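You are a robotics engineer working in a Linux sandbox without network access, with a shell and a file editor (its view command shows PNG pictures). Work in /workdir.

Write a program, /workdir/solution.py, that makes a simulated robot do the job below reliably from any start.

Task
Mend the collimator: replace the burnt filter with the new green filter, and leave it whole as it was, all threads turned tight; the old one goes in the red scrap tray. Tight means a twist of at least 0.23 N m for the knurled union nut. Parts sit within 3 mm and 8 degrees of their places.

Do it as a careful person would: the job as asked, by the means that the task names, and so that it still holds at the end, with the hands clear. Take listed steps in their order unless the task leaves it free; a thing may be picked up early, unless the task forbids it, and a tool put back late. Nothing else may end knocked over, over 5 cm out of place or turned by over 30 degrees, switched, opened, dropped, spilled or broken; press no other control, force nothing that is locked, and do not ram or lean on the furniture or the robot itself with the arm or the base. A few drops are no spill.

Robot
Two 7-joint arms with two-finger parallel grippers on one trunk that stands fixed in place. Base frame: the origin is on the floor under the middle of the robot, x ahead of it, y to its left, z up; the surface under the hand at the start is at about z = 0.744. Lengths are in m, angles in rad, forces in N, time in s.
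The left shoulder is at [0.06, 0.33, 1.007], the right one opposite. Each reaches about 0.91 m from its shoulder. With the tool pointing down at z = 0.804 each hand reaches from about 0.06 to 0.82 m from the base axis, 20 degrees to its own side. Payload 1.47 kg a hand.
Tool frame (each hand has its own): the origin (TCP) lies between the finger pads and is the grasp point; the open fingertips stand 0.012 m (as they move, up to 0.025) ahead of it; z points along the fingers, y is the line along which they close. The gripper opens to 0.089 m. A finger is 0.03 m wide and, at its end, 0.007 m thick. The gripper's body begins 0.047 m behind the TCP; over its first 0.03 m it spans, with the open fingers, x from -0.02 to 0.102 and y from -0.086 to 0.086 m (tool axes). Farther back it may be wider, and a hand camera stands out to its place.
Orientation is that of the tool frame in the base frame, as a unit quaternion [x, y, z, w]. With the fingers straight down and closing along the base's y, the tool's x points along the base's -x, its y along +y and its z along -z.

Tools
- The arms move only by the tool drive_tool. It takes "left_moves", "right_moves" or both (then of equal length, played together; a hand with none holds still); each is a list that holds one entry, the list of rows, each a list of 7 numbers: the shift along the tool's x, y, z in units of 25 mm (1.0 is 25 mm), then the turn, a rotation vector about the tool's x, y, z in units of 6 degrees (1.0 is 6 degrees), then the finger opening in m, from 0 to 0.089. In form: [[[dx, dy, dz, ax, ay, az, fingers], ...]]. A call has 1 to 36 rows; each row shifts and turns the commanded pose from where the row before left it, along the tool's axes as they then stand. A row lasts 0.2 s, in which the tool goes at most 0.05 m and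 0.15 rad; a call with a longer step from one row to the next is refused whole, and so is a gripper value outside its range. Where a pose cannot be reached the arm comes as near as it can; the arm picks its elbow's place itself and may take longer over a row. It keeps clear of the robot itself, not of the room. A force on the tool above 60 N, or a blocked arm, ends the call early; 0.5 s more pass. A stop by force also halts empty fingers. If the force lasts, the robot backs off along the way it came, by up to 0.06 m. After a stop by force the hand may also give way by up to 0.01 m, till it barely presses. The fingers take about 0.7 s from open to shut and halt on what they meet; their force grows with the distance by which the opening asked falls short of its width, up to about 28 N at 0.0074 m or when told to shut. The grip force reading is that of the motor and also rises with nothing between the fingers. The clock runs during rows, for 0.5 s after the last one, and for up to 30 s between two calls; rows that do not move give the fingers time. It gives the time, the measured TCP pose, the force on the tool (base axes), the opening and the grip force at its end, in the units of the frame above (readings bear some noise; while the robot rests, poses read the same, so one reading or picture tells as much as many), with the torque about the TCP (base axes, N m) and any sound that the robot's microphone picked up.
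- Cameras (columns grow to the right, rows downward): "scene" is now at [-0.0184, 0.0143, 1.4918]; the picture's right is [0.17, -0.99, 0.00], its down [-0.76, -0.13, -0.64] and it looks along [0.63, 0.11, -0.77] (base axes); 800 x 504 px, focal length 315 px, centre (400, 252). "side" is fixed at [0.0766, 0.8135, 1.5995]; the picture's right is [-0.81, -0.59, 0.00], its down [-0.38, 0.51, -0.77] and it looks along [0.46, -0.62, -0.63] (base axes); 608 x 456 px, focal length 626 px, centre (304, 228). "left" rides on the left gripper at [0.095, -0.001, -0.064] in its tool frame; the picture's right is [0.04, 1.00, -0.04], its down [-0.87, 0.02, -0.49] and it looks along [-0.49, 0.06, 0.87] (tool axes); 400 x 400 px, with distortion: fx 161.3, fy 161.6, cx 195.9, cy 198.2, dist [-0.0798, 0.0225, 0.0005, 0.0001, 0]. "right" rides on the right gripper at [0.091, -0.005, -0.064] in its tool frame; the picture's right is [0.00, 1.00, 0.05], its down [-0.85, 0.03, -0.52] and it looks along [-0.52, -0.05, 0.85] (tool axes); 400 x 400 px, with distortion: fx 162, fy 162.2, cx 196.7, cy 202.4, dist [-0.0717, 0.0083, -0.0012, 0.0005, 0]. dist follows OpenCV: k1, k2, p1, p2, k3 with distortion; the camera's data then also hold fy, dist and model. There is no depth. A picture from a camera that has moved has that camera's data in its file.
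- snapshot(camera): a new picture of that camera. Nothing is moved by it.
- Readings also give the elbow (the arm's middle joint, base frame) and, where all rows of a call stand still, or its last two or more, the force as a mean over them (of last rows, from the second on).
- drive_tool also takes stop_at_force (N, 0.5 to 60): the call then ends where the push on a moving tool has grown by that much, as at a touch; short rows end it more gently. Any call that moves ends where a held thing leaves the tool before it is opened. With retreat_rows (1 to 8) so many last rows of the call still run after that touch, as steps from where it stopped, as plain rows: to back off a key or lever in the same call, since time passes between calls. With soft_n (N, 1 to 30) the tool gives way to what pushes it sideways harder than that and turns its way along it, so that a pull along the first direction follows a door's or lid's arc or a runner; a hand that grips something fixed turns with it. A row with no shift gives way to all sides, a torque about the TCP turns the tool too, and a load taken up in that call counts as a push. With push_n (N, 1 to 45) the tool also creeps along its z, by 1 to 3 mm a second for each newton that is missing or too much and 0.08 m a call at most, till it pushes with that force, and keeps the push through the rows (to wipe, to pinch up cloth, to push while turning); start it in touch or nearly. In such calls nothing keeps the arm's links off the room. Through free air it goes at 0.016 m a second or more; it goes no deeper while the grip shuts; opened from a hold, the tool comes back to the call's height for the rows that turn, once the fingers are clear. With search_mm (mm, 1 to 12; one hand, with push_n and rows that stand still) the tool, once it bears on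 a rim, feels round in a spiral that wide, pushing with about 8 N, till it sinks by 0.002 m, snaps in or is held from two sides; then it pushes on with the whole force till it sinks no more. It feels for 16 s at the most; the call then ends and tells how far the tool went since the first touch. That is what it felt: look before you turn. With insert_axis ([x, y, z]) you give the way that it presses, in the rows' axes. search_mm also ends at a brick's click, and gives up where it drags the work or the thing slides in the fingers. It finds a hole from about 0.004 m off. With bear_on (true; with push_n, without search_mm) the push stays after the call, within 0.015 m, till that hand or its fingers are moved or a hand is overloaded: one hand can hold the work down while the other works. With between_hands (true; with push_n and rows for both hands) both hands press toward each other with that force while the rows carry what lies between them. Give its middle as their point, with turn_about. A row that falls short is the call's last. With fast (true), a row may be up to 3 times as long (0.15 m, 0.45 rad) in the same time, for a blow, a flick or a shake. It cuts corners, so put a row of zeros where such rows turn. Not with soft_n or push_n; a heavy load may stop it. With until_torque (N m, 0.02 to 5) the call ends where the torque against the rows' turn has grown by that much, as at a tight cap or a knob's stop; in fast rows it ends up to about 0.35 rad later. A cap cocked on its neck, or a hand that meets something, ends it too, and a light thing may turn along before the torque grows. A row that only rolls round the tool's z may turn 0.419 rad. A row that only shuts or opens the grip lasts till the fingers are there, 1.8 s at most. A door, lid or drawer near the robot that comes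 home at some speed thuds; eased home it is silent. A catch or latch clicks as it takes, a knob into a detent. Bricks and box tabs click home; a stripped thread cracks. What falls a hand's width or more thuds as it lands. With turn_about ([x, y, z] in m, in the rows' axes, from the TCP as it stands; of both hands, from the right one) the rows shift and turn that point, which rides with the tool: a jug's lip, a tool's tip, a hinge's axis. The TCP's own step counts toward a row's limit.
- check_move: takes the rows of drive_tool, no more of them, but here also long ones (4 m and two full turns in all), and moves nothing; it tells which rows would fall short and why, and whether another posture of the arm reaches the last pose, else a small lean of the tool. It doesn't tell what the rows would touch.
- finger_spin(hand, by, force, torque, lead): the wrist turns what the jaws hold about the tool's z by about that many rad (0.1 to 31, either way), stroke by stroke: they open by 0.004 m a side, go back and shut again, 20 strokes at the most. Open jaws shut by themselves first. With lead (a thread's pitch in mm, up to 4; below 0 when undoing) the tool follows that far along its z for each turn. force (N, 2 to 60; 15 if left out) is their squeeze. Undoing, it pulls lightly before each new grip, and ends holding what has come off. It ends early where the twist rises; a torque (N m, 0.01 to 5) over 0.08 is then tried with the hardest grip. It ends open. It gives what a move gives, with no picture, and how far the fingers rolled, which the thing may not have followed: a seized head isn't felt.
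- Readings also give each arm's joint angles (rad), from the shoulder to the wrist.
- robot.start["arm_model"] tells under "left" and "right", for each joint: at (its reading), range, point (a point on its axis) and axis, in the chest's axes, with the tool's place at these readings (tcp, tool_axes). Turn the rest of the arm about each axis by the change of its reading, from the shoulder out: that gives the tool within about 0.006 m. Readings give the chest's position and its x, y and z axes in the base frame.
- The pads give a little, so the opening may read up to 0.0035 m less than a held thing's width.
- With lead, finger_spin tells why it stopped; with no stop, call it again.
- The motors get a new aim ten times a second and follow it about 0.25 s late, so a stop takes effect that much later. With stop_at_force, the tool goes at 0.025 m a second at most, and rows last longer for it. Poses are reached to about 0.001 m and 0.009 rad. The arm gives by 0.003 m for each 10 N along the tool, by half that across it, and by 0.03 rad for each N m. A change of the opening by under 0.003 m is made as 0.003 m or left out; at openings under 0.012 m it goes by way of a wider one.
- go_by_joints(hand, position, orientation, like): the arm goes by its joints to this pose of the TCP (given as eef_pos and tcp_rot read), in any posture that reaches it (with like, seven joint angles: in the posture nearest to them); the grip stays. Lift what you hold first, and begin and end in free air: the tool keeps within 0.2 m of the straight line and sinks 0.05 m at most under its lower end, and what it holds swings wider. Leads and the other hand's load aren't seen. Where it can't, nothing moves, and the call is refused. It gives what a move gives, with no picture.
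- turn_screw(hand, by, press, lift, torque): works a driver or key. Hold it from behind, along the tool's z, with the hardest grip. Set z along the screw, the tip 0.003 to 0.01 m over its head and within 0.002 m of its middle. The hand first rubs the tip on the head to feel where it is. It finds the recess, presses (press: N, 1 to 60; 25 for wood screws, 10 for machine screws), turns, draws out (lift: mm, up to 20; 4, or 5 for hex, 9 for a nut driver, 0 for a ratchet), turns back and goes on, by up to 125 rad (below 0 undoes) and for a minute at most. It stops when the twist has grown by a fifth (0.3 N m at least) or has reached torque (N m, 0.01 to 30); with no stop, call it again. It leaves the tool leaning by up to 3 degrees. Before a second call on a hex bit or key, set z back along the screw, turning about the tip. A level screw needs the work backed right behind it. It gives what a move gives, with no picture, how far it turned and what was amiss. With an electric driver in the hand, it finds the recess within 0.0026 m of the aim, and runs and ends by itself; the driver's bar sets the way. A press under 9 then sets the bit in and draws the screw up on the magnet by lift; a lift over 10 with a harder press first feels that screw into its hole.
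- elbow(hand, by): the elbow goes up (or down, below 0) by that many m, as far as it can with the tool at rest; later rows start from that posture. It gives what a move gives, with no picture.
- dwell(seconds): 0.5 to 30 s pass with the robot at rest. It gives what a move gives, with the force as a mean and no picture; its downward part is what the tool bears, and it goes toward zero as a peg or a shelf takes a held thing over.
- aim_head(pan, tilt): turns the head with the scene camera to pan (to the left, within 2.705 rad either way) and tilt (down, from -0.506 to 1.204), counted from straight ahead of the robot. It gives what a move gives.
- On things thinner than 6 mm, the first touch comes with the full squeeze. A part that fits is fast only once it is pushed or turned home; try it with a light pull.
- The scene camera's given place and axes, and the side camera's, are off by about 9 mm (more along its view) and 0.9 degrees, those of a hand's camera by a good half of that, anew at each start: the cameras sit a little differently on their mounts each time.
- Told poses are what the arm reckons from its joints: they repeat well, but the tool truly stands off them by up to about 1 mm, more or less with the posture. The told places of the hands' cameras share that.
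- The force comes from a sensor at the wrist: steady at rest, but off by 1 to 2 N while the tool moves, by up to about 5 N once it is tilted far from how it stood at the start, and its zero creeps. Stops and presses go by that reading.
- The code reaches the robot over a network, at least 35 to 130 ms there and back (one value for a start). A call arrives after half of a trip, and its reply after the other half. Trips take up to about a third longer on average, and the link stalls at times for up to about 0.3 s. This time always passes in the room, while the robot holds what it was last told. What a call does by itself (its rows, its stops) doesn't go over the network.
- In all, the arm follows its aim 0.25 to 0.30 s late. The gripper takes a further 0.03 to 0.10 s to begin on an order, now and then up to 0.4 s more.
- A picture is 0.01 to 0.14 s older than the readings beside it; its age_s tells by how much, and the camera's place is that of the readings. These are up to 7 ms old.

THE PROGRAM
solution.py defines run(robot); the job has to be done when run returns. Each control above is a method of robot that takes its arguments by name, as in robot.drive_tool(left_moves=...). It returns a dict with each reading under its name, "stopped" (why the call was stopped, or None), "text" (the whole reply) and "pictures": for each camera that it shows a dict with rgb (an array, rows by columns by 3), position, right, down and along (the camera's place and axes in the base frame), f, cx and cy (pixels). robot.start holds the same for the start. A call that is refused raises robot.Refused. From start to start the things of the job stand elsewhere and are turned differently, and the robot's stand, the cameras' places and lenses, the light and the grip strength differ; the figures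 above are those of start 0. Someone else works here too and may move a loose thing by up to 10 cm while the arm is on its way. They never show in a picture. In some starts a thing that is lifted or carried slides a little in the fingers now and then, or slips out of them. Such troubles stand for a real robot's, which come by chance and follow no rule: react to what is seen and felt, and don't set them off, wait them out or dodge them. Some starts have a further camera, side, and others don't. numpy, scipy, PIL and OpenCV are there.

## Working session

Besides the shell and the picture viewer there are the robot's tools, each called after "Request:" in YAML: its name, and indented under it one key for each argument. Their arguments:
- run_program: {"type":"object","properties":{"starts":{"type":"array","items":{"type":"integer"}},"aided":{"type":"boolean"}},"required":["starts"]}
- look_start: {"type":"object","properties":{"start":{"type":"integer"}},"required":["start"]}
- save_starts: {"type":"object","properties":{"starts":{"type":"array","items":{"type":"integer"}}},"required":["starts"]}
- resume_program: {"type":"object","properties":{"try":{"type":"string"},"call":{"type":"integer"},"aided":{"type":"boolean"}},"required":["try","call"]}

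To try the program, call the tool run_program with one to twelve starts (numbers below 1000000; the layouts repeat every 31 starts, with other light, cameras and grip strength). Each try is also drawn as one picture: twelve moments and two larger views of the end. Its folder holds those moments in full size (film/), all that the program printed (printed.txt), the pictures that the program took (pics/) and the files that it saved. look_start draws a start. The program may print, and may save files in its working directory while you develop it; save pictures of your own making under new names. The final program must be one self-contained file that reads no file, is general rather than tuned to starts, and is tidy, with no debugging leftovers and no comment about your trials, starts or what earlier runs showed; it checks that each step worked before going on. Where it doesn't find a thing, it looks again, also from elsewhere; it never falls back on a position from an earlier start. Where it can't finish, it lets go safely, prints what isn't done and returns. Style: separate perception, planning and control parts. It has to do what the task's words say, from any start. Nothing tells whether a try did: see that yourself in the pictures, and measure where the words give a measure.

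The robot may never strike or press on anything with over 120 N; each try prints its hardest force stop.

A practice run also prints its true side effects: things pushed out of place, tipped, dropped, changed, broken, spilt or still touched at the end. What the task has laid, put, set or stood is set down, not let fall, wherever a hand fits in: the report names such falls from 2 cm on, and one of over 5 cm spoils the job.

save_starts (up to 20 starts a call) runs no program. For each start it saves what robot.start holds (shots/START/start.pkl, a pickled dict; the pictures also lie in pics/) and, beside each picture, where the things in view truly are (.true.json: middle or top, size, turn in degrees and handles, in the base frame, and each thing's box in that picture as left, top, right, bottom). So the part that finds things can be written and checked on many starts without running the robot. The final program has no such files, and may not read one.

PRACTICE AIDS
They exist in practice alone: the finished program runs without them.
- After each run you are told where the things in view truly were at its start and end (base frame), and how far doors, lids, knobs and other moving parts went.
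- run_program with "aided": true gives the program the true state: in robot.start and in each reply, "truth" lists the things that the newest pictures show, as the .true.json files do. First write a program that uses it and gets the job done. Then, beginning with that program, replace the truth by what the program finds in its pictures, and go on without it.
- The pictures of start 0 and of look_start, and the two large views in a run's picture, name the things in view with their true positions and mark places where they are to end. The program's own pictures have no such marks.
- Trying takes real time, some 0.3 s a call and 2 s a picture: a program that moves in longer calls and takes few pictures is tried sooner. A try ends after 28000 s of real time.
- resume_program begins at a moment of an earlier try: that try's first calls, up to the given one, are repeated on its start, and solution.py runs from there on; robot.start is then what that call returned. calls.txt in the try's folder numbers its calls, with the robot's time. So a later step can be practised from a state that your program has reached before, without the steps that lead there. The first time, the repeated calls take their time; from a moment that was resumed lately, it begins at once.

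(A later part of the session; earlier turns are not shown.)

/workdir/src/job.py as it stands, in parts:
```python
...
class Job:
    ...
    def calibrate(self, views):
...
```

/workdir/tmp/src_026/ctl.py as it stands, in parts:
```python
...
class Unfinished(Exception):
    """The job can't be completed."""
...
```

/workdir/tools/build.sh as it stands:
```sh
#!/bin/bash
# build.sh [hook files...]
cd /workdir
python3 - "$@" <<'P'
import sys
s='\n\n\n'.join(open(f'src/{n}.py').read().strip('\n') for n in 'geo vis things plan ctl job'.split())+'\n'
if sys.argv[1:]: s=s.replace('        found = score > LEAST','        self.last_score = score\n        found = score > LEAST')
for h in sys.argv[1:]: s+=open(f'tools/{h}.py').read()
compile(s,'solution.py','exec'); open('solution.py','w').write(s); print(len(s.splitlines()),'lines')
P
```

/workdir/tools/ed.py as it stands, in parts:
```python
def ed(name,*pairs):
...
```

```bash
cd /workdir && PYTHONPATH=tools python3 - <<'P'
from ed import ed
ed('job', """self.calibrate(views) > 0.5:
                break
""", """self.calibrate(views) > 0.5:
                break
        else:
            raise Unfinished("the collimator can't be measured")
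""", "    except (Mishap, Unfinished, robot.Refused) as trouble:", "    except Exception as trouble:")
P
tools/build.sh hook && awk 'length>120' src/*.py; cat src/geo.py src/vis.py src/ctl.py
```

```text
1902 lines
"""Mends the collimator: takes it apart, scraps the burnt filter, fits the green one and tightens the nut."""

from collections import namedtuple
from contextlib import suppress
from functools import lru_cache
from itertools import product

import cv2
import numpy as np
from scipy.ndimage import gaussian_filter1d
from scipy.spatial.transform import Rotation

# ======================================================================================================================
# Geometry
# ======================================================================================================================

UP = np.array([0.0, 0.0, 1.0])
Pose = namedtuple("Pose", "p R")


def unit(v):
    return v / np.linalg.norm(v)


def turn(rotvec):
    return cv2.Rodrigues(np.asarray(rotvec, float))[0]


def rotvec_of(R):
    return Rotation.from_matrix(R).as_rotvec()


def wrap(angle):
    return (angle + np.pi) % (2 * np.pi) - np.pi


def bearing(v):
    return np.arctan2(v[1], v[0])


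def toward(angle):
    return np.array([np.cos(angle), np.sin(angle), 0.0])


def at_level(point, z):
    return np.array([point[0], point[1], z])


def apart(a, b):
    """Distance as seen from above."""
    return np.linalg.norm((np.asarray(a) - b)[..., :2], axis=-1)


def placed(points, pose):
    return np.asarray(points) @ pose.R.T + pose.p


def raised(pose, dz):
    return Pose(pose.p + dz * UP, pose.R)


def slid(pose, dx, dy, yaw=0.0):
    return Pose(pose.p + [dx, dy, 0], turn(yaw * UP) @ pose.R)


def chained(frame, pose):
    return Pose(placed(pose.p, frame), frame.R @ pose.R)


def relative(frame, pose):
    return Pose((pose.p - frame.p) @ frame.R, frame.R.T @ pose.R)


def swing_to(axis):
    """Rotation vector of the shortest turn that takes UP to the axis."""
    return toward(bearing(axis) + np.pi / 2) * np.arctan2(np.hypot(*axis[:2]), axis[2])


def lean_of(pose):
    return np.linalg.norm(swing_to(pose.R[:, 2]))


def tool_axes(heading, tilt=0.0):
    """Tool pointing down, its camera toward the heading, its fingers tilted that way."""
    return turn(heading * UP) @ turn([0.0, -tilt, 0.0]) @ np.diag([1.0, -1.0, -1.0])


def split_axes(R):
    """A tool orientation as (swing away from straight down, heading)."""
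    swing = swing_to(-R[:, 2])
    return swing, bearing(turn(-swing) @ R[:, 0])


def lathe(*profile):
    """Points of a convex solid of revolution, from its (radius, height) pairs in mm."""
    angles = np.linspace(0, 2 * np.pi, 36, endpoint=False)
    return np.array([r * toward(a) + z * UP for r, z in profile for a in angles]) / 1000


def box(*spans):
    return np.array(list(product(*spans)), float)


def tip_ahead(opening):
    """How far the fingertips stand ahead of the TCP."""
    return np.sqrt(0.055 ** 2 - (opening / 2 - 0.009) ** 2) - 0.030
# ======================================================================================================================
# Perception: pictures, and fitting outlines to their edges
# ======================================================================================================================

CELL = 0.002
PLAN = np.stack(np.meshgrid(np.arange(0.2, 0.98, CELL), np.arange(-0.56, 0.56, CELL)), -1)
DIRECTIONS = np.linspace(0, 2 * np.pi, 16, endpoint=False)

# Convex pieces at a pose in a view. The tint (weights of R, G, B) is higher inside them than around them; without one,
# any edge counts. The cover holds the outlines of what may hide them.
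Body = namedtuple("Body", "view pieces pose tint cover")


class View:
    """One picture of a hand camera. The mount (shift and turn in the camera's axes) corrects its told place."""

    def __init__(self, picture, tool, opening, mount):
        self.picture, self.tool, self.opening, self.mount = picture, tool, opening, mount
        self.rgb = picture["rgb"] = np.asarray(picture["rgb"], np.float32)
        axes = np.column_stack([picture[key] for key in ("right", "down", "along")])
        self.p = np.array(picture["position"]) + axes @ mount[:3]
        self.R = axes @ turn(mount[3:])
        self.focal = np.array([picture["f"], picture.get("fy", picture["f"])])
        self.centre = np.array([picture["cx"], picture["cy"]])
        self.distortion = np.array(picture.get("dist", np.zeros(5)), float)

    def remounted(self, change):
        return View(self.picture, self.tool, self.opening, self.mount + change)

    def straight(self, points):
        """Pixels as a lens without distortion would give them."""
        local = (np.asarray(points) - self.p) @ self.R
        return local[..., :2] / np.maximum(local[..., 2:], 0.005) * self.focal + self.centre

    def project(self, points):
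        x, y = np.moveaxis((self.straight(points) - self.centre) / self.focal, -1, 0)
        k1, k2, p1, p2, k3 = self.distortion
        r2 = np.minimum(x * x + y * y, 4.0)
        radial = 1 + r2 * (k1 + r2 * (k2 + r2 * k3)) + 2 * (p1 * y + p2 * x)
        return np.stack([x * radial + p2 * r2, y * radial + p1 * r2], -1) * self.focal + self.centre

    def colours(self, pixels):
        """Colours at a grid of pixels, nan outside the picture."""
        return cv2.remap(self.rgb, pixels.clip(-9, 9999).astype(np.float32), None, cv2.INTER_LINEAR,
                         borderValue=(np.nan,) * 3)

    def plan(self, z):
        """The picture laid on the level z, in the cells of PLAN."""
        return self.colours(self.project(np.dstack([PLAN, np.full(PLAN.shape[:2], z)])))

    def hull(self, points, pose):
        return cv2.convexHull(self.straight(placed(points, pose)).astype(np.float32))[:, 0]

    def fingers(self):
        """Poses of the fingertips' inner faces, with y pointing outward."""
        return [chained(self.tool, Pose([0, side * (self.opening / 2 + 0.00015), tip_ahead(self.opening) - 0.0019],
                                        np.diag([1, side, 1]))) for side in (1, -1)]

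    def hand(self):
        """Outlines of the gripper."""
        return [self.hull(PALM, self.tool)] + [self.hull(piece, pose) for pose in self.fingers()
                                               for piece in (FINGER, FINGER_RIB, KNUCKLE)]


def covered(pixels, hulls, margin):
    """Which pixels lie in any of the convex hulls, or within the margin of one."""
    inside = np.zeros(len(pixels), bool)
    for hull in hulls:
        sides = np.roll(hull, -1, 0) - hull
        normals = sides[:, ::-1] * [1, -1] / (np.linalg.norm(sides, axis=1, keepdims=True) + 1e-9)
        inside |= (pixels @ normals.T - (hull * normals).sum(1)).max(1) < margin
    return inside


def outline(body):
    """Visible points of a body's silhouette: their places on the body, their pixels and outward normals."""
    view, found = body.view, []
    hulls = [view.hull(piece, body.pose) for piece in body.pieces]
    for k, piece in enumerate(body.pieces):
        corners = view.straight(placed(piece, body.pose))
        order = cv2.convexHull(corners.astype(np.float32), returnPoints=False)[:, 0]
        order = np.append(order, order[0])
        sides = np.diff(corners[order], axis=0)
        lengths = np.linalg.norm(sides, axis=1) + 1e-9
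        ends = np.append(0, np.cumsum(lengths))
        marks = np.linspace(0, ends[-1], int(np.clip(ends[-1] / 1.5, 12, 160)), endpoint=False)
        points = np.column_stack([np.interp(marks, ends, column) for column in piece[order].T])
        normals = (sides[:, ::-1] * [1, -1] / lengths[:, None])[np.searchsorted(ends, marks, "right") - 1]
        pixels, straight = view.project(placed(points, body.pose)), view.straight(placed(points, body.pose))
        seen = ~covered(straight, hulls[:k] + hulls[k + 1:], 0.3) & ~covered(straight, body.cover, 2.0)
        seen &= ((pixels > 4) & (pixels < np.array(view.rgb.shape[1::-1]) - 5)).all(1)
        found.append((points[seen], pixels[seen], normals[seen]))
    return [np.concatenate(column) for column in zip(*found)]


def match_edges(body, reach):
    """For each outline point, the steepest edge within so many pixels along its normal, and how much it counts."""
    points, pixels, normals = outline(body)
    if not len(points):
        return points, pixels, normals, np.zeros(0)
    steps = np.arange(-reach - 1.0, reach + 1.01, 0.5)
    colours = body.view.colours(pixels[:, None] + steps[:, None] * normals[:, None])
    change = np.nan_to_num(2 * gaussian_filter1d(colours, 1.6, axis=1, order=1, mode="nearest"))
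    fall = np.linalg.norm(change, axis=2) if body.tint is None else -change @ body.tint
    rows = np.arange(len(points))
    peak = 2 + np.argmax((fall * np.exp(-0.5 * (steps / reach) ** 2))[:, 2:-2], 1)
    peak += np.argmax([fall[rows, peak + k] for k in (-1, 0, 1)], 0) - 1
    before, top, after = (fall[rows, peak + k] for k in (-1, 0, 1))
    offset = steps[peak] + 0.25 * np.clip((after - before) / np.maximum(2 * top - before - after, 1e-6), -1, 1)
    typical = np.clip(np.percentile(top, 70), 10 if body.tint is None else 5, 15)
    weight = np.clip(2.5 * top / typical - 0.4, 0, 1) * (top >= np.maximum(before, after))
    return points, pixels + offset[:, None] * normals, normals, weight


def fit(model, spread, reaches=(6, 4, 2.5, 2, 2)):
    """Fits the bodies of model(x) to the edges in their pictures, from x = 0 with the given spread.

    Gives x and the share of the outlines that lies on edges.
    """
    spread = np.asarray(spread, float)
    x = np.zeros(len(spread))

    def misses(x):
        return np.concatenate([((body.view.project(placed(points, body.pose)) - pixels) * normals).sum(1)
                               for body, (points, pixels, normals, _) in zip(model(x * spread), edges)])

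    for reach in reaches:
        edges = [match_edges(body, reach) for body in model(x * spread)]
        counts = np.concatenate([edge[3] for edge in edges])
        miss = misses(x)
        slope = np.column_stack([(misses(x + 0.01 * d) - miss) / 0.01 for d in np.eye(len(x))])
        step = np.zeros(len(x))
        for width in np.geomspace(reach, reach / 3, 4):
            weight = counts / (1 + ((miss + slope @ step) / width) ** 2) ** 2
            step = -np.linalg.solve(slope.T * weight @ slope + np.eye(len(x)), slope.T * weight @ miss + x)
        x = x + step
    return x * spread, (counts / (1 + misses(x) ** 4)).sum() / max(len(counts), 24)


@lru_cache(16)
def edge_maps(view, tint):
    """For each of the directions, how clearly each pixel is at an edge with that outward normal, from 0 to 1."""
    down, right = np.gradient(cv2.GaussianBlur(view.rgb, (0, 0), 1.2), axis=(0, 1))
    maps = []
    for x, y, _ in map(toward, DIRECTIONS):
        across, along = x * right + y * down, y * right - x * down
        fall = np.linalg.norm(across, axis=2) - np.linalg.norm(along, axis=2) if tint is None \
            else -across @ tint - np.abs(along @ tint)
        maps.append(cv2.blur(cv2.dilate(np.float32(fall / 3 - 0.2).clip(0, 1), None), (3, 3)))
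    return np.pad(maps, ((0, 0), (0, 1), (0, 1)))


def scan(bodies, shifts):
    """The share of the bodies' outlines that lies near edges, for each of many shifts."""
    hits = []
    for body in bodies:
        points, _, normals = (column[::3] for column in outline(body))
        maps = edge_maps(body.view, body.tint)
        pixels = body.view.project(placed(points, body.pose) + shifts[:, None]).round().astype(int)
        columns, rows = np.moveaxis(pixels.clip(-1, body.view.rgb.shape[1::-1]), -1, 0)
        hits.append(maps[np.round(bearing(normals.T) / DIRECTIONS[1]).astype(int), rows, columns])
    return np.hstack(hits).sum(1) / max(8, sum(hit.shape[1] for hit in hits))


def patches(plan, tint, sharpening=0.0):
    """Patches of a plan that stand out in a tint, at many thresholds: (middle, sides, yaw, fill, colour).

    The longer side comes first, and the yaw is its direction. Sharpening parts patches that a shadow joins.
    """
    level = cv2.GaussianBlur(plan @ tint / (plan.sum(2) + 60), (0, 0), 0.8)
    level = np.nan_to_num(level - np.nanmedian(level)).clip(0)
    level -= sharpening * cv2.GaussianBlur(level, (0, 0), 6)
    for cut in np.geomspace(0.02, 0.9, 28) * level.max():
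        mask = np.uint8(level > cut)
        for contour in cv2.findContours(mask, cv2.RETR_LIST, cv2.CHAIN_APPROX_NONE)[0]:
            middle, sides, angle = cv2.minAreaRect(contour)
            if 0.008 < min(sides) * CELL and max(sides) * CELL < 0.24:
                left, top, width, height = cv2.boundingRect(contour)
                crop = np.s_[top:top + height, left:left + width]
                inside = cv2.fillPoly(np.zeros_like(mask[crop]), [contour - (left, top)], 1) & mask[crop]
                yield (PLAN[0, 0] + np.array(middle) * CELL, (np.sort(sides)[::-1] + 1) * CELL,
                       np.radians(angle + 90 * (sides[0] < sides[1])),
                       cv2.contourArea(cv2.convexHull(contour)) / np.prod(sides), plan[crop][inside > 0].mean(0))
# ======================================================================================================================
# Control: one arm
# ======================================================================================================================

WIDE_OPEN = 0.089
GIVE = np.array([0.00015, 0.00015, 0.0003])


class Mishap(Exception):
    """A step went wrong and may be tried again."""


class Unfinished(Exception):
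    """The job can't be completed."""


class Arm:
    """Moves one arm, and keeps its commanded pose, its readings and what it holds."""

    def __init__(self, robot, side):
        self.robot, self.side, self.reply = robot, side, robot.start
        model = robot.start["arm_model"][side]
        self.shoulder = np.array(robot.start["chest position"]) + model["point"][0]
        self.sense = np.sign(self.shoulder[1])
        self.aim, self.opening = self.pose, WIDE_OPEN
        self.mount, self.unloaded = np.zeros(6), np.zeros((2, 3))
        self.load = self.held = self.gap = None
        self.knocks = 0

    def reading(self, name):
        return np.array(self.reply[f"{self.side}_{name}"], float)

    @property
    def pose(self):
        return Pose(self.reading("eef_pos"), Rotation.from_quat(self.reading("tcp_rot")).as_matrix())

    @property
    def roll(self):
        return self.sense * self.reading("joint angles")[6]

    @property
    def contorted(self):
        joints = self.reading("joint angles")
        return np.abs(joints[[0, 2, 4]]).max() > 1.9 or joints[5] < -0.2

    @property
    def wrench(self):
        """Force and torque on the tool since it was last in free air."""
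        return np.array([self.reading("wrist_force"), self.reading("wrist_torque")]) - self.unloaded @ self.pose.R.T

    def tare(self):
        self.unloaded = self.unloaded + self.wrench @ self.pose.R

    def outward(self, point):
        return bearing(point - self.shoulder)

    def look(self):
        picture = dict(self.robot.snapshot(camera=self.side)["pictures"][self.side])
        return View(picture, self.pose, float(self.reading("grip_width")), self.mount)

    def drive(self, poses, **options):
        """Plays the poses as rows; gives why it was stopped, if it was."""
        for first in range(0, len(poses), 36):
            path = [self.aim] + poses[first:first + 36]
            steps = [relative(before, after) for before, after in zip(path, path[1:])]
            rows = np.array([[*step.p / 0.025, *np.degrees(rotvec_of(step.R)) / 6, self.opening] for step in steps])
            self.reply = self.robot.drive_tool(**{f"{self.side}_moves": [rows.tolist()]}, **options)
            if self.load:
                self.load.pose = chained(self.pose, self.held)
            if self.reply["stopped"] or "push_n" in options:
                self.reckon_aim(Pose(self.pose.p, path[-1].R) if "stop_at_force" in options else self.pose)
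                return self.reply["stopped"]
            self.reckon_aim(path[-1])
        return None

    def reckon_aim(self, aim):
        """The commanded pose isn't told: it can differ from the measured one only by the arm's give and its play."""
        force, torque = self.wrench
        relaxed = Pose(self.pose.p - GIVE * force, turn(-0.03 * torque) @ self.pose.R)
        play = relative(relaxed, aim)
        self.aim = chained(relaxed, Pose(np.clip(0.7 * play.p, -0.0008, 0.0008),
                                         turn(np.clip(0.7 * rotvec_of(play.R), -0.008, 0.008))))

    def go(self, *corners):
        """Moves through free air by way of the corners, gently if something is held."""
        for _ in range(3):
            poses, start = [], self.aim
            for corner in corners:
                leg = between(self, start, corner, *((0.025, 0.14) if self.load else (0.035, 0.3)))
                poses += [within_reach(self, pose) for pose in leg + leg[-1:]]
                start = corner
            stopped = self.drive(poses[:-2] + [corners[-1]] * 2, fast=not self.load)
            self.check_load()
            miss = relative(corners[-1], self.pose)
            if stopped or np.linalg.norm(self.wrench[0]) > 12:
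                self.knocks += 1
                raise (Mishap if self.knocks < 3 else Unfinished)(f"the {self.side} arm met something on its way")
            if np.linalg.norm(miss.p) < 0.004 and np.linalg.norm(rotvec_of(miss.R)) < 0.03:
                return self.tare()
            corners = corners[-1:]
        raise Mishap(f"the {self.side} arm doesn't get to its pose")

    def go_afresh(self, pose):
        """Goes to a pose high in free air, into a posture like the one at the start."""
        try:
            self.reply = self.robot.go_by_joints(hand=self.side, position=pose.p.tolist(),
                                                 orientation=Rotation.from_matrix(pose.R).as_quat().tolist(),
                                                 like=list(self.robot.start[f"{self.side}_joint angles"]))
            self.aim = self.pose
        except self.robot.Refused:
            self.go(pose)

    def trued(self, pose):
        """The aim that brings the tool to a pose straight below, given how far it now stands beside its aim."""
        return Pose(pose.p + at_level(self.aim.p - self.pose.p, 0), pose.R)

    def feel(self, goal, force, step=0.005):
        """Moves straight to a pose or till it is resisted; tells whether it was."""
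        stopped = self.drive(between(self, self.aim, goal, step, 0.05), stop_at_force=force)
        self.check_load()
        return bool(stopped)

    def touch_down(self, goal, force):
        """Lowers the tool toward the goal, and a little past it, till it bears on something."""
        self.feel(raised(self.trued(goal), 0.008), 4, step=0.004)
        goal, before = self.trued(goal), np.inf
        for _ in range(4):
            met = self.feel(raised(goal, -0.01), force, step=0.001)
            high = self.pose.p[2] - goal.p[2]
            if not met or high < 0.0007 or before - high < 0.0005:
                break
            before = high

    def jaws(self, opening):
        self.opening = opening
        self.drive([self.aim])

    def holds(self):
        return -0.0045 < self.reading("grip_width") - self.gap < 0.003

    def grip(self, part):
        self.gap = part.gap(relative(self.pose, part.pose))
        self.jaws(0.0)
        if not self.holds():
            self.drive([self.aim] * 2)
        if not self.holds():
            raise Mishap(f"the jaws missed the {part.name}")

    def take(self, part):
        self.load, self.held = part, relative(self.pose, part.pose)

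    def release(self, room=JAW_ROOM):
        self.load = None
        self.jaws(min(WIDE_OPEN, float(self.reading("grip_width")) + room))

    def check_load(self):
        if self.load and not self.holds():
            part, self.load = self.load, None
            part.lose()
            raise Mishap(f"the {part.name} slipped out")
```

```bash
cd /workdir && cat src/things.py
```

```text
# ======================================================================================================================
# Perception: the things of the job
# ======================================================================================================================

FINGER = box((-0.01475, 0.01475), (0, 0.00725), (-0.036, 0))
FINGER_RIB = box((-0.007, 0.013), (0.004, 0.012), (-0.045, -0.014))
KNUCKLE = np.vstack([box((-0.018, 0.018), (0.002, 0.019), (-0.033,)), box((-0.018, 0.018), (0.0, 0.04), (-0.06,))])
PALM = box((-0.04, 0.035), (-0.07, 0.07), (-0.065, -0.047))


class Colour(namedtuple("Colour", "tint hue span saturation")):
    def matches(self, rgb):
        hue, saturation, _ = cv2.cvtColor(np.float32(rgb).reshape(1, -1, 3), cv2.COLOR_RGB2HSV)[0].T
        least, most = self.saturation
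        off_hue = np.abs((hue - self.hue + 180) % 360 - 180)
        return ((off_hue <= self.span) & (least <= saturation) & (saturation <= most)).reshape(rgb.shape[:-1])


DARK = Colour((-0.33, -0.33, -0.33), 0, 180, (0.0, 0.3))
CREAM = Colour((0.7, 0.4, -0.9), 48, 35, (0.06, 0.4))
RED = Colour((1.0, -0.8, -0.2), 0, 22, (0.5, 1.0))
GREEN = Colour((-0.9, 1.0, -0.3), 125, 45, (0.16, 1.0))
BLUE = Colour((-0.6, -0.4, 1.0), 222, 30, (0.25, 1.0))
BROWN = Colour((1.0, -0.2, -1.2), 20, 17, (0.22, 0.8))
BRASS = Colour((0.7, 0.4, -1.4), 40, 15, (0.4, 1.0))
STEEL = Colour(None, 0, 180, (0.0, 0.25))
BRIGHT, UNLIKE_RED = (0.33, 0.33, 0.33), (-1.0, 0.8, 0.2)

# Nominal shapes in mm: convex pieces, the width between the jaws, the height at which they pinch, how far the
# fingertips go past it, the lean (rad) from which the part rocks upright, end faces (height, outer and inner radius)
# and rows of holes. The collimator's true scale is measured.
Shape = namedtuple("Shape", "profiles width pinch bite safe_lean faces hole_rows", defaults=((), ()))
RING = Shape([[(9, 0), (9, 3.3)], [(12.65, 3.3), (12.65, 14.9)]], 26, 10, 5, 0.55)
TUBE = Shape([[(9, 0), (9, 3)], [(12.75, 3), (12.75, 10.5)], [(6, 10.5), (6, 45), (2.7, 59.9)]], 12.5, 32, 12, 0.27)
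NUT = Shape([[(21.2, 0), (21.7, 1.5), (21.7, 44), (21.25, 45.4)]], 43.6, 39, 11, 0.45,
            [(45.4, 21.25, 7.1), (0, 21.2, 17.8)], [(21.7, 14.7)])
BOSS, BOSS_RIM = lathe((17.5, 18), (15.9, 39)), lathe((15.9, 39))
NUT_RIM, BARREL = lathe((21.25, 76.5)), lathe((6, 80), (6, 104.8), (2.7, 119.7))
SEAT_HEIGHT, RING_STEP, SPIGOT, NUT_HEIGHT, THREAD_LENGTH = 0.036, 0.0119, 0.003, 0.0311, 0.00525
LEAST_SHARE = 0.45
AXES = [UP, -UP] + [np.cos(lean) * UP + np.sin(lean) * toward(2 * np.pi * k / count)
                    for lean, count in ((0.45, 6), (1.2, 10), (1.65, 18), (2.1, 12), (2.7, 6)) for k in range(count)]


class Part:
    """A round part. Its pose has the origin in the middle of its foot and z along its axis; a lost part has none."""

    def __init__(self, name, shape, colour):
        self.name, self.shape, self.colour = name, shape, colour
        self.pose = self.last_seen = None
        self.resize(1.0)

    def resize(self, scale):
        shape = self.shape
        self.pieces = [lathe(*profile) * scale for profile in shape.profiles]
        self.faces = [(lathe((outer, z)) * scale, lathe((inner, z)) * scale) for z, outer, inner in shape.faces]
        self.hole_rows = [lathe(circle) * scale for circle in shape.hole_rows]
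        self.points = np.concatenate(self.pieces)
        self.radius, _, self.height = self.points.max(0)
        self.width, self.pinch, self.bite = np.array([shape.width, shape.pinch, shape.bite]) * scale / 1000

    def lose(self):
        if self.pose:
            self.last_seen, self.pose = self.middle, None

    @property
    def middle(self):
        return placed(self.height / 2 * UP, self.pose)

    @property
    def upright(self):
        return lean_of(self.pose) < 0.01

    def pinch_point(self, pose):
        return placed((self.pinch if lean_of(pose) < 0.7 else 0.55 * self.height) * UP, pose)

    def centred(self, middle, axis):
        return Pose(middle - self.height / 2 * axis, turn(swing_to(axis)))

    def squeezed(self, held):
        """The pose in the tool that the part takes when the jaws shut on it and square it up."""
        axis = held.R[:, 2] * ([1, 0, 1] if self.gap(held) == self.width else [0, 1, 0])
        return self.centred(placed(self.height / 2 * UP, held) * [1, 0, 1], unit(axis))

    def gap(self, held):
        """How far apart the jaws are that have the part in this pose between them, by its sides or by its ends."""
        return self.height if abs(held.R[1, 2]) > 0.75 else self.width

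    def bodies(self, view, pose, tint, cover):
        bodies = [Body(view, self.pieces, pose, tint, cover)]
        for rim, hole in self.faces:
            facing = unit(view.p - placed(rim.mean(0), pose)) @ pose.R[:, 2] * (1 if rim[0, 2] else -1)
            hidden = cover if facing > 0.2 else [view.hull(self.points, pose)]
            bodies += [Body(view, [rim], pose, None, hidden), Body(view, [hole], pose, DARK.tint, hidden)]
        return bodies

    def shows(self, view, pose, cover):
        """Whether the picture has the part's colour just inside its outline."""
        _, pixels, normals = outline(Body(view, self.pieces[-2:], pose, None, cover))
        if len(pixels) < 12:
            return False
        return self.colour.matches(np.median(view.colours((pixels - 2.5 * normals)[None])[0], 0))

    def marked(self, seen, pose):
        """How much darker the wall is along its row of holes than near its other end, in views with their covers."""
        contrasts = []
        for (view, cover), row in product(seen, self.hole_rows):
            holes, plain = placed(row, pose), placed(row * [1, 1, -1] + self.height * UP, pose)
            facing = (holes - holes.mean(0)) @ unit(view.p - holes.mean(0)) > 0.55 * self.radius
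            light = np.log(view.colours(view.project([holes, plain])).sum(2) + 30)
            contrasts += list((light[1] - light[0])[facing & ~covered(view.straight(holes), cover, 0)])
        return np.clip(np.nansum(contrasts) / max(24, len(contrasts)), -0.12, 0.12) * (abs(pose.R[2, 2]) < 0.9999)


class Filter(Part):
    """A ring with a pale foil in its top."""

    def marked(self, seen, pose):
        """Above 0 if the foil shows in views that face the top in this pose, below 0 if in those that face the foot."""
        score, frame = 0, self.colour._replace(saturation=(0.3, 1.0))
        for view, _ in seen:
            facing = unit(view.p - pose.p) @ pose.R[:, 2]
            pixel = view.project(placed(0.8 * self.height * (facing > 0) * UP, pose))
            if abs(facing) > 0.5 and not frame.matches(view.colours(pixel[None, None])[0, 0]):
                score += 0.03 * np.sign(facing)
        return score


class Slab:
    """A flat rectangular thing on the table. Its pose has the origin in the middle of its underside."""

    def __init__(self, name, colour, sides, height, wall, floor=1.0, height_play=0.0):
        self.name, self.colour, self.sides, self.floor, self.height_play = name, colour, sides, floor, height_play
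        self.corners = box((-0.5, 0.5), (-0.5, 0.5), wall)
        self.size, self.pose = np.array([*sides, height]), None

    @property
    def top(self):
        """The level on which things rest."""
        return self.pose.p[2] + self.floor * self.size[2]

    def beyond(self, points):
        """How far points lie outside the edges; below 0 inside."""
        return (np.abs((points[..., :2] - self.pose.p[:2]) @ self.pose.R[:2, :2]) - self.size[:2] / 2).max(-1)

    def body(self, view, pose, size, cover):
        return Body(view, [self.corners], Pose(pose.p, pose.R * size), self.colour.tint, cover)

    def sightings(self, first, views, table):
        """Rectangles of the slab's kind in the first view, fitted in all views: (share, pose, size)."""
        hands = [view.hand() for view in views]
        for middle, sides, yaw, fill, colour in patches(first.plan(table + self.size[2]), self.colour.tint, 0.75):
            if fill > 0.8 and self.sides[0] < min(sides) and max(sides) < self.sides[1] and self.colour.matches(colour):
                def guess(x):
                    return (Pose(at_level(middle, table) + x[:3], turn((yaw + x[3]) * UP)),
                            np.append(sides + x[4:], self.size[2]))

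                x, share = fit(lambda x: [self.body(view, *guess(x), hand) for view, hand in zip(views, hands)],
                               [0.003, 0.003, 0.002 * (len(views) > 1), 0.03, 0.003, 0.003])
                if share > 0.4 and abs(x[2]) < 0.025:
                    yield (share, *guess(x))


def finger_bodies(view):
    return [Body(view, [FINGER], pose, DARK.tint, [view.hull(FINGER_RIB, pose), view.hull(KNUCKLE, pose)])
            for pose in view.fingers()]


def mount_from_fingers(views):
    """How a camera's mount has to change for the fingers to appear where they do."""
    found = []
    for start in box((-0.007, 0, 0.007), (-0.007, 0, 0.007), (0,), (0,), (0,), (0,)):
        x, share = fit(lambda x: [body for view in views for body in finger_bodies(view.remounted(start + x))],
                       [0.005] * 3 + [0.001] * 3, (12, 8, 5, 3, 2, 2))
        found.append((share, start + x))
    return max(found, key=lambda entry: entry[0])[1]


class Scene:
    """What is known of the table and the things on it."""

    def __init__(self):
        self.table, self.scale = 0.744, 1.0
        self.plate = Slab("service stand", DARK, (0.09, 0.145), 0.018, wall=(0.13, 0.945))
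        self.board = Slab("service board", CREAM, (0.11, 0.21), 0.008, wall=(1,), height_play=0.0003)
        self.tray = Slab("scrap tray", RED, (0.085, 0.145), 0.028, wall=(0.15, 1), floor=0.15, height_play=0.002)
        self.slabs = [self.plate, self.board, self.tray]
        self.nut, self.tube = Part("union nut", NUT, STEEL), Part("collimator tube", TUBE, BRASS)
        self.disc, self.old = Part("pinhole disc", RING, BLUE), Part("burnt filter", RING, BROWN)
        self.new = Filter("green filter", RING, GREEN)
        self.parts = [self.new, self.old, self.disc, self.tube, self.nut]
        self.stack = [self.old, self.disc, self.tube, self.nut]  # what is on the stand, from the bottom up
        self.sound_layers = len(self.stack)  # how many of these are known to sit right
        self.wanted = None  # the stack as it has to end, once the order of the rings has been seen
        self.nut_rise = 0.0
        self.bare_table = np.zeros(PLAN.shape[:2], bool)
        self.strangers = np.zeros((0, 2))

    @property
    def loose(self):
        return [part for part in self.parts if part.pose and part not in self.stack]

    def seat(self, part):
        """Where the foot of a part is on the stand, or will be if it goes on next."""
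        if part is self.nut:
            return self.plate.pose.p + (self.scale * NUT_HEIGHT + self.nut_rise) * UP
        layer = self.stack.index(part) if part in self.stack else len(self.stack)
        return self.plate.pose.p + self.scale * (SEAT_HEIGHT + layer * RING_STEP) * UP

    def aloft(self, part):
        """Whether a part is up on the stand's boss, in its seat or perched on what is there."""
        return bool(part.pose) and apart(part.middle, self.plate.pose.p) < 0.025 and part.middle[2] > self.table + 0.035

    def restack(self):
        for part in self.stack:
            part.pose = Pose(self.seat(part), np.eye(3))

    def unstack(self):
        part = self.stack.pop()
        self.sound_layers = min(self.sound_layers, len(self.stack))
        return part

    def level(self, point, margin=0.0):
        """Height of the surface under a point."""
        return max([self.table] + [slab.top for slab in self.slabs if slab.beyond(point) < margin])

    def cover(self, view, behind=None, at=None):
        """Outlines of the hand and the parts, or of only those that may hide a given part."""
        def in_front(point):
            far = behind.middle if at is None else at
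            return np.linalg.norm(point - view.p) < np.linalg.norm(far - view.p) or \
                apart(point, view.p) < apart(far, view.p) - 0.01 and abs(point[2] - far[2]) < 0.015

        return view.hand() + [view.hull(piece, part.pose) for part in self.parts
                              if part.pose and part is not behind and (behind is None or in_front(part.middle))
                              for piece in part.pieces[-1 if part in self.stack and self.nut in self.stack else 0:]]

    def tint(self, part, point):
        """The tint in which a part stands out at a place."""
        return UNLIKE_RED if self.tray.beyond(point) < 0 else part.colour.tint

    def discover(self, slab, views):
        """Looks for a slab that isn't known yet; tells whether it is found. The stand is known by its brass tube."""
        def has_tube(view, pose):
            barrel = pose.p + box(*[np.linspace(-0.008, 0.008, 5)] * 2, (0.09, 0.1, 0.11))
            return BRASS.matches(view.colours(view.project(barrel)[None])).sum() > 3

        for view in reversed(views):
            found = [entry for entry in slab.sightings(view, views, self.table)
                     if slab is not self.plate or has_tube(view, entry[1])]
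            if found:
                _, slab.pose, slab.size = max(found, key=lambda entry: entry[0])
                return True
        return False

    def crown(self, view, stand, cover):
        """Bodies of what is topmost on the stand."""
        if self.nut in self.stack:
            return [Body(view, [NUT_RIM], raised(stand, self.nut_rise), None, cover + [view.hull(BARREL, stand)]),
                    Body(view, [BARREL], stand, BRASS.tint, cover)]
        if self.stack:
            top = self.stack[-1]
            return top.bodies(view, Pose(at_level(stand.p, top.pose.p[2]), np.eye(3)), top.colour.tint, cover)
        return [Body(view, [BOSS_RIM], stand, BRIGHT, cover)]

    def measure(self, views_of_hands):
        """Fits the slabs, the whole collimator and the cameras' mounts together; gives the mounts' changes."""
        self.table, self.scale = self.plate.pose.p[2], self.plate.size[:2].sum() / 0.23
        self.restack()
        covers = [[self.cover(view) for view in views] for views in views_of_hands]

        def layout(x):
            table, scale = self.table + x[0], self.scale + x[1]
            sizes = [scale * np.array([0.1195, 0.1095, 0.018]) + [x[2], x[2], 0], self.board.size + [*x[3:5], 0]]
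            poses = [Pose(at_level(slab.pose.p[:2] + change[:2], table), turn(change[2] * UP) @ slab.pose.R)
                     for slab, change in zip(self.slabs, (x[5:8], x[8:11]))]
            return table, scale, list(zip(self.slabs, poses, sizes))

        def model(x):
            _, scale, slabs = layout(x)
            stand, bodies = Pose(slabs[0][1].p, scale * np.eye(3)), []
            for views, hidden, change in zip(views_of_hands, covers, x[11:].reshape(-1, 6)):
                for view, cover in zip(views, hidden):
                    view = view.remounted(change)
                    bodies += finger_bodies(view) + [slab.body(view, pose, size, cover) for slab, pose, size in slabs]
                    bodies += self.crown(view, stand, [])
            return bodies

        spread = [0.003, 0.02, 0.0003, 0.003, 0.003] + [0.003, 0.003, 0.03] * 2
        x, share = fit(model, spread + ([0.002] * 3 + [0.005] * 3) * len(views_of_hands))
        self.table, self.scale, slabs = layout(x)
        for slab, pose, size in slabs:
            slab.pose, slab.size = pose, size
        self.tray.pose = Pose(at_level(self.tray.pose.p, self.table), self.tray.pose.R)
        for part in self.parts:
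            part.resize(self.scale)
        self.restack()
        return x[11:].reshape(-1, 6), share

    def bare(self, view):
        """Cells in which a view shows the smooth table around the slabs."""
        plan = np.log(cv2.GaussianBlur(view.plan(self.table), (0, 0), 1.3) + 10)
        outside = np.min([slab.beyond(PLAN) for slab in self.slabs], 0)
        around = (outside > 0.02) & (outside < 0.05)
        change = plan - np.nanmedian(plan[around], 0)
        slope = np.linalg.norm(np.gradient(plan.mean(2)), axis=0)
        plain = (np.ptp(change, axis=2) < 0.09) & (np.abs(change.mean(2) + 0.15) < 0.4) & (slope < 0.03)
        _, labels = cv2.connectedComponents(cv2.morphologyEx(np.uint8(plain), cv2.MORPH_OPEN, np.ones((5, 5))))
        return np.isin(labels, 1 + np.flatnonzero(np.bincount(labels[around])[1:] > 0.1 * around.sum()))

    def map_strangers(self, views, spots=()):
        """Notes what isn't bare table near the work, near the spots and before them. Anything may stand there."""
        for view in views:
            self.bare_table |= self.bare(view)
        outside = np.min([slab.beyond(PLAN) - slab.size[2] / 2 for slab in self.slabs]
                         + [apart(PLAN, part.middle[:2]) - 0.012 - part.radius for part in self.loose]
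                         + [np.maximum(apart(PLAN, spot[:2]), 0.04) for spot in spots], 0)
        before = np.logical_or.accumulate(outside[:, ::-1] < 0.04, axis=1)[:, ::-1]
        free = self.bare_table & (before | (outside < 0.075)) | (outside < 0.004)
        free = cv2.morphologyEx(np.uint8(free), cv2.MORPH_CLOSE, np.ones((7, 7)))
        border = [contour[::6, 0] for contour in cv2.findContours(free, cv2.RETR_LIST, cv2.CHAIN_APPROX_NONE)[0]]
        beyond = ((free == 0) & (outside < 0.2))[::20, ::20]
        self.strangers = np.vstack([PLAN[0, 0] + CELL * np.concatenate(border), PLAN[::20, ::20][beyond]])

    def on_table(self, spot):
        """Whether a spot is on a slab or next to where bare table has been seen."""
        return self.level(spot, 0.02) > self.table or self.bare_table[apart(PLAN, spot[:2]) < 0.03].mean() > 0.2

    def track(self, slab, view):
        """Finds a known slab again, where it was or else nearby; tells whether it did."""
        def guesses():
            yield slab.pose
            for _, pose, size in slab.sightings(view, [view], self.table):
                if np.abs(size - slab.size).max() < 0.008 and apart(pose.p, slab.pose.p) < 0.2:
                    yield pose

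        cover = self.cover(view)
        for guess in guesses():
            x, share = fit(lambda x: [slab.body(view, raised(slid(guess, *x[:3]), x[3]), slab.size, cover)],
                           [0.002, 0.002, 0.02, slab.height_play])
            if share > 0.6:
                slab.pose = slid(guess, *x[:3])
                self.restack()
                if slab is self.plate and apart(view.tool.p, slab.pose.p) < 0.06:
                    self.centre_stand(view)
                return True
        return False

    def centre_stand(self, view):
        """Sets the stand's place by what is topmost on it, if enough of that is seen."""
        cover = view.hand() + [view.hull(part.points, part.pose) for part in self.loose]
        stand = Pose(self.plate.pose.p, self.scale * np.eye(3))
        x, share = fit(lambda x: self.crown(view, slid(stand, *x), cover), [0.0007, 0.0007])
        if share > 0.65:
            self.plate.pose = slid(self.plate.pose, *x)
            self.restack()

    def follow(self, part, views, spread=(0.002, 0.002, 0.0), drops=(0,)):
        """Finds a part again within a few mm of where it is thought to be, or so far below; tells whether it did."""
        tint, seen = self.tint(part, part.middle), [(view, self.cover(view, behind=part)) for view in views]

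        def bodies(pose):
            return [body for view, cover in seen for body in part.bodies(view, pose, tint, cover)]

        def fitted(drop):
            p, R = raised(part.pose, -drop)
            x, share = fit(lambda x: bodies(Pose(p + x, R)), spread)
            pose = Pose(p + x, R)
            return share * any(part.shows(view, pose, cover) for view, cover in seen) - 4 * drop, pose

        share, pose = max(map(fitted, drops), key=lambda entry: entry[0])
        if share > LEAST_SHARE:
            part.pose = pose
        return share > LEAST_SHARE

    def check_loose(self, view, spare=()):
        """Marks as lost the loose parts that should be in plain view but aren't; tells whether all are there."""
        for part in self.loose:
            whole, seen = (len(outline(Body(view, part.pieces, part.pose, None, cover))[0])
                           for cover in ([], self.cover(view, behind=part)))
            in_view = unit(part.middle - view.p) @ view.R[:, 2] > 0.75 and apart(part.middle, view.p) < 0.16
            if part not in spare and in_view and seen > 0.8 * whole and self.tray.beyond(part.middle) > 0 \
                    and not self.follow(part, [view]):
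                part.lose()
        return all(part.pose for part in self.parts)

    def check_stack(self, views):
        """Sees what is still on the stand and whether it sits right, or is only perched; the rest is marked as lost."""
        while self.stack:
            if not self.wanted and self.tube not in self.stack:
                self.sort_rings(views[0])
            top = self.stack[-1]
            miss = np.linalg.norm(top.pose.p - self.seat(top)) if self.follow(top, views, [0.002] * 3) else np.inf
            self.restack()
            if miss < 0.007:
                self.sound_layers = min(self.sound_layers, len(self.stack) - (miss > 0.0033))
                return
            self.unstack().lose()
            if self.inspect(top, views, self.seat(top), perched=True):
                return

    def sort_rings(self, view):
        """Sees which of the two rings on the open stand is the upper one, and so how the stack has to end."""
        lower, upper = self.stack
        if lower.shows(view, upper.pose, view.hand()) and not upper.shows(view, upper.pose, view.hand()):
            self.stack.reverse()
            self.restack()
        self.wanted = [self.new if part is self.old else part for part in self.stack] + [self.tube, self.nut]

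    def spots_like(self, part, views):
        """Places where a view shows a patch of a part's colour and size, the likeliest first."""
        level, longest = self.table + 0.004 + part.radius, np.hypot(2 * part.radius, part.height)
        others, found = [other.middle for other in self.parts if other.pose], []
        for view, tint in product(views, (part.colour.tint, UNLIKE_RED)):
            for middle, sides, _, _, colour in patches(view.plan(level), tint):
                if part.radius < min(sides) and max(sides) < 1.4 * longest and part.colour.matches(colour):
                    middle = at_level(middle, level)
                    if all(apart(middle, known) > 0.018 for known in found + others):
                        found.append(middle)
        return sorted(filter(self.on_table, found), key=lambda middle: apart(middle, part.last_seen))

    def spots_changed(self, part, views, earlier):
        """Places where views differ most from earlier ones (each with its cover) from the same poses."""
        level, changes, found = self.table + 0.004 + part.radius, [], []
        for view, (old_view, old_cover) in zip(views, earlier):
            old, new = (np.log(cv2.GaussianBlur(each.plan(level), (0, 0), 0.8) + 10) for each in (old_view, view))
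            new -= cv2.blur(np.nan_to_num(new - old).clip(-0.15, 0.15), (61, 61))
            change = np.maximum(new - cv2.dilate(old, None), cv2.erode(old, None) - new).max(2).clip(0, 0.1)
            pixels = view.straight(np.insert(PLAN, 2, level, 2)).reshape(-1, 2)
            change[covered(pixels, old_cover + self.cover(view), 2).reshape(change.shape)] = 0
            changes.append(cv2.GaussianBlur(np.nan_to_num(change), (0, 0), 0.6 * part.radius / CELL))
        score = np.mean(changes, 0) / (1 + (apart(PLAN, part.last_seen[:2]) / 0.3) ** 2)
        for _ in range(6):
            found.append(at_level(PLAN[np.unravel_index(score.argmax(), score.shape)], level))
            score[apart(PLAN, found[-1][:2]) < 0.045] = 0
        return list(filter(self.on_table, found))

    def float_height(self, part, pose):
        """How far a part would hang over what bears it. One that stands straight has to be borne under its middle."""
        straight = abs(pose.R[2, 2]) > 0.9999
        return min(point[2] - (self.level(pose.p) if straight else self.level(point, -0.002))
                   for point in placed(part.points[::3], pose))

    def inspect(self, part, views, spot, perched=False):
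        """Finds how a part lies near a spot, or is perched over it, from views all round; tells whether it is there."""
        seen = [(view, view.hand() if perched else self.cover(view, behind=part, at=spot)) for view in views]
        rises = spot[2] - self.table + np.linspace(0, part.height, 10) if perched else (0.001, 0.005, 0.009, 0.017)
        tint, shifts = self.tint(part, spot), box(*[np.linspace(-0.033, 0.033, 23)] * 2, rises)

        def bodies(pose):
            return [body for view, cover in seen for body in part.bodies(view, pose, tint, cover)]

        def scanned(axis):
            middle = at_level(spot, self.table - placed(part.points, part.centred(0, axis))[:, 2].min())
            shares = scan(bodies(part.centred(middle, axis)), shifts)
            return shares.max(), middle + shifts[shares.argmax()], axis

        def fitted(middle, axis):
            def guess(x):
                return part.centred(middle + x[:3], (turn(swing_to(axis)) @ turn([*x[3:], 0]))[:, 2])

            play = 0.3 * (abs(axis[2]) < 1)
            x, share = fit(lambda x: bodies(guess(x)), [0.004] * 3 + [play] * 2, (6, 5, 4, 3, 2, 2))
            pose, gap = guess(x), 0 if perched else self.float_height(part, guess(x))
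            if not any(part.shows(view, pose, cover) for view, cover in seen):
                return 0, None
            at_edge = 0 < self.board.beyond(middle + x[:3]) < part.radius
            score = share + part.marked(seen, pose) - (0.06 if at_edge else 0.2) * play - 50 * max(0, abs(gap) - 0.002)
            return score, pose if play else raised(pose, -gap)

        guesses = sorted(map(scanned, AXES), key=lambda guess: -guess[0] - 0.1 * (abs(guess[2][2]) == 1))[:7]
        score, pose = max((fitted(middle, way * axis) for _, middle, axis in guesses for way in (1, -1)),
                          key=lambda entry: entry[0])
        found = score > LEAST_SHARE + 0.13 * perched
        if found:
            part.pose = pose
        return found
```

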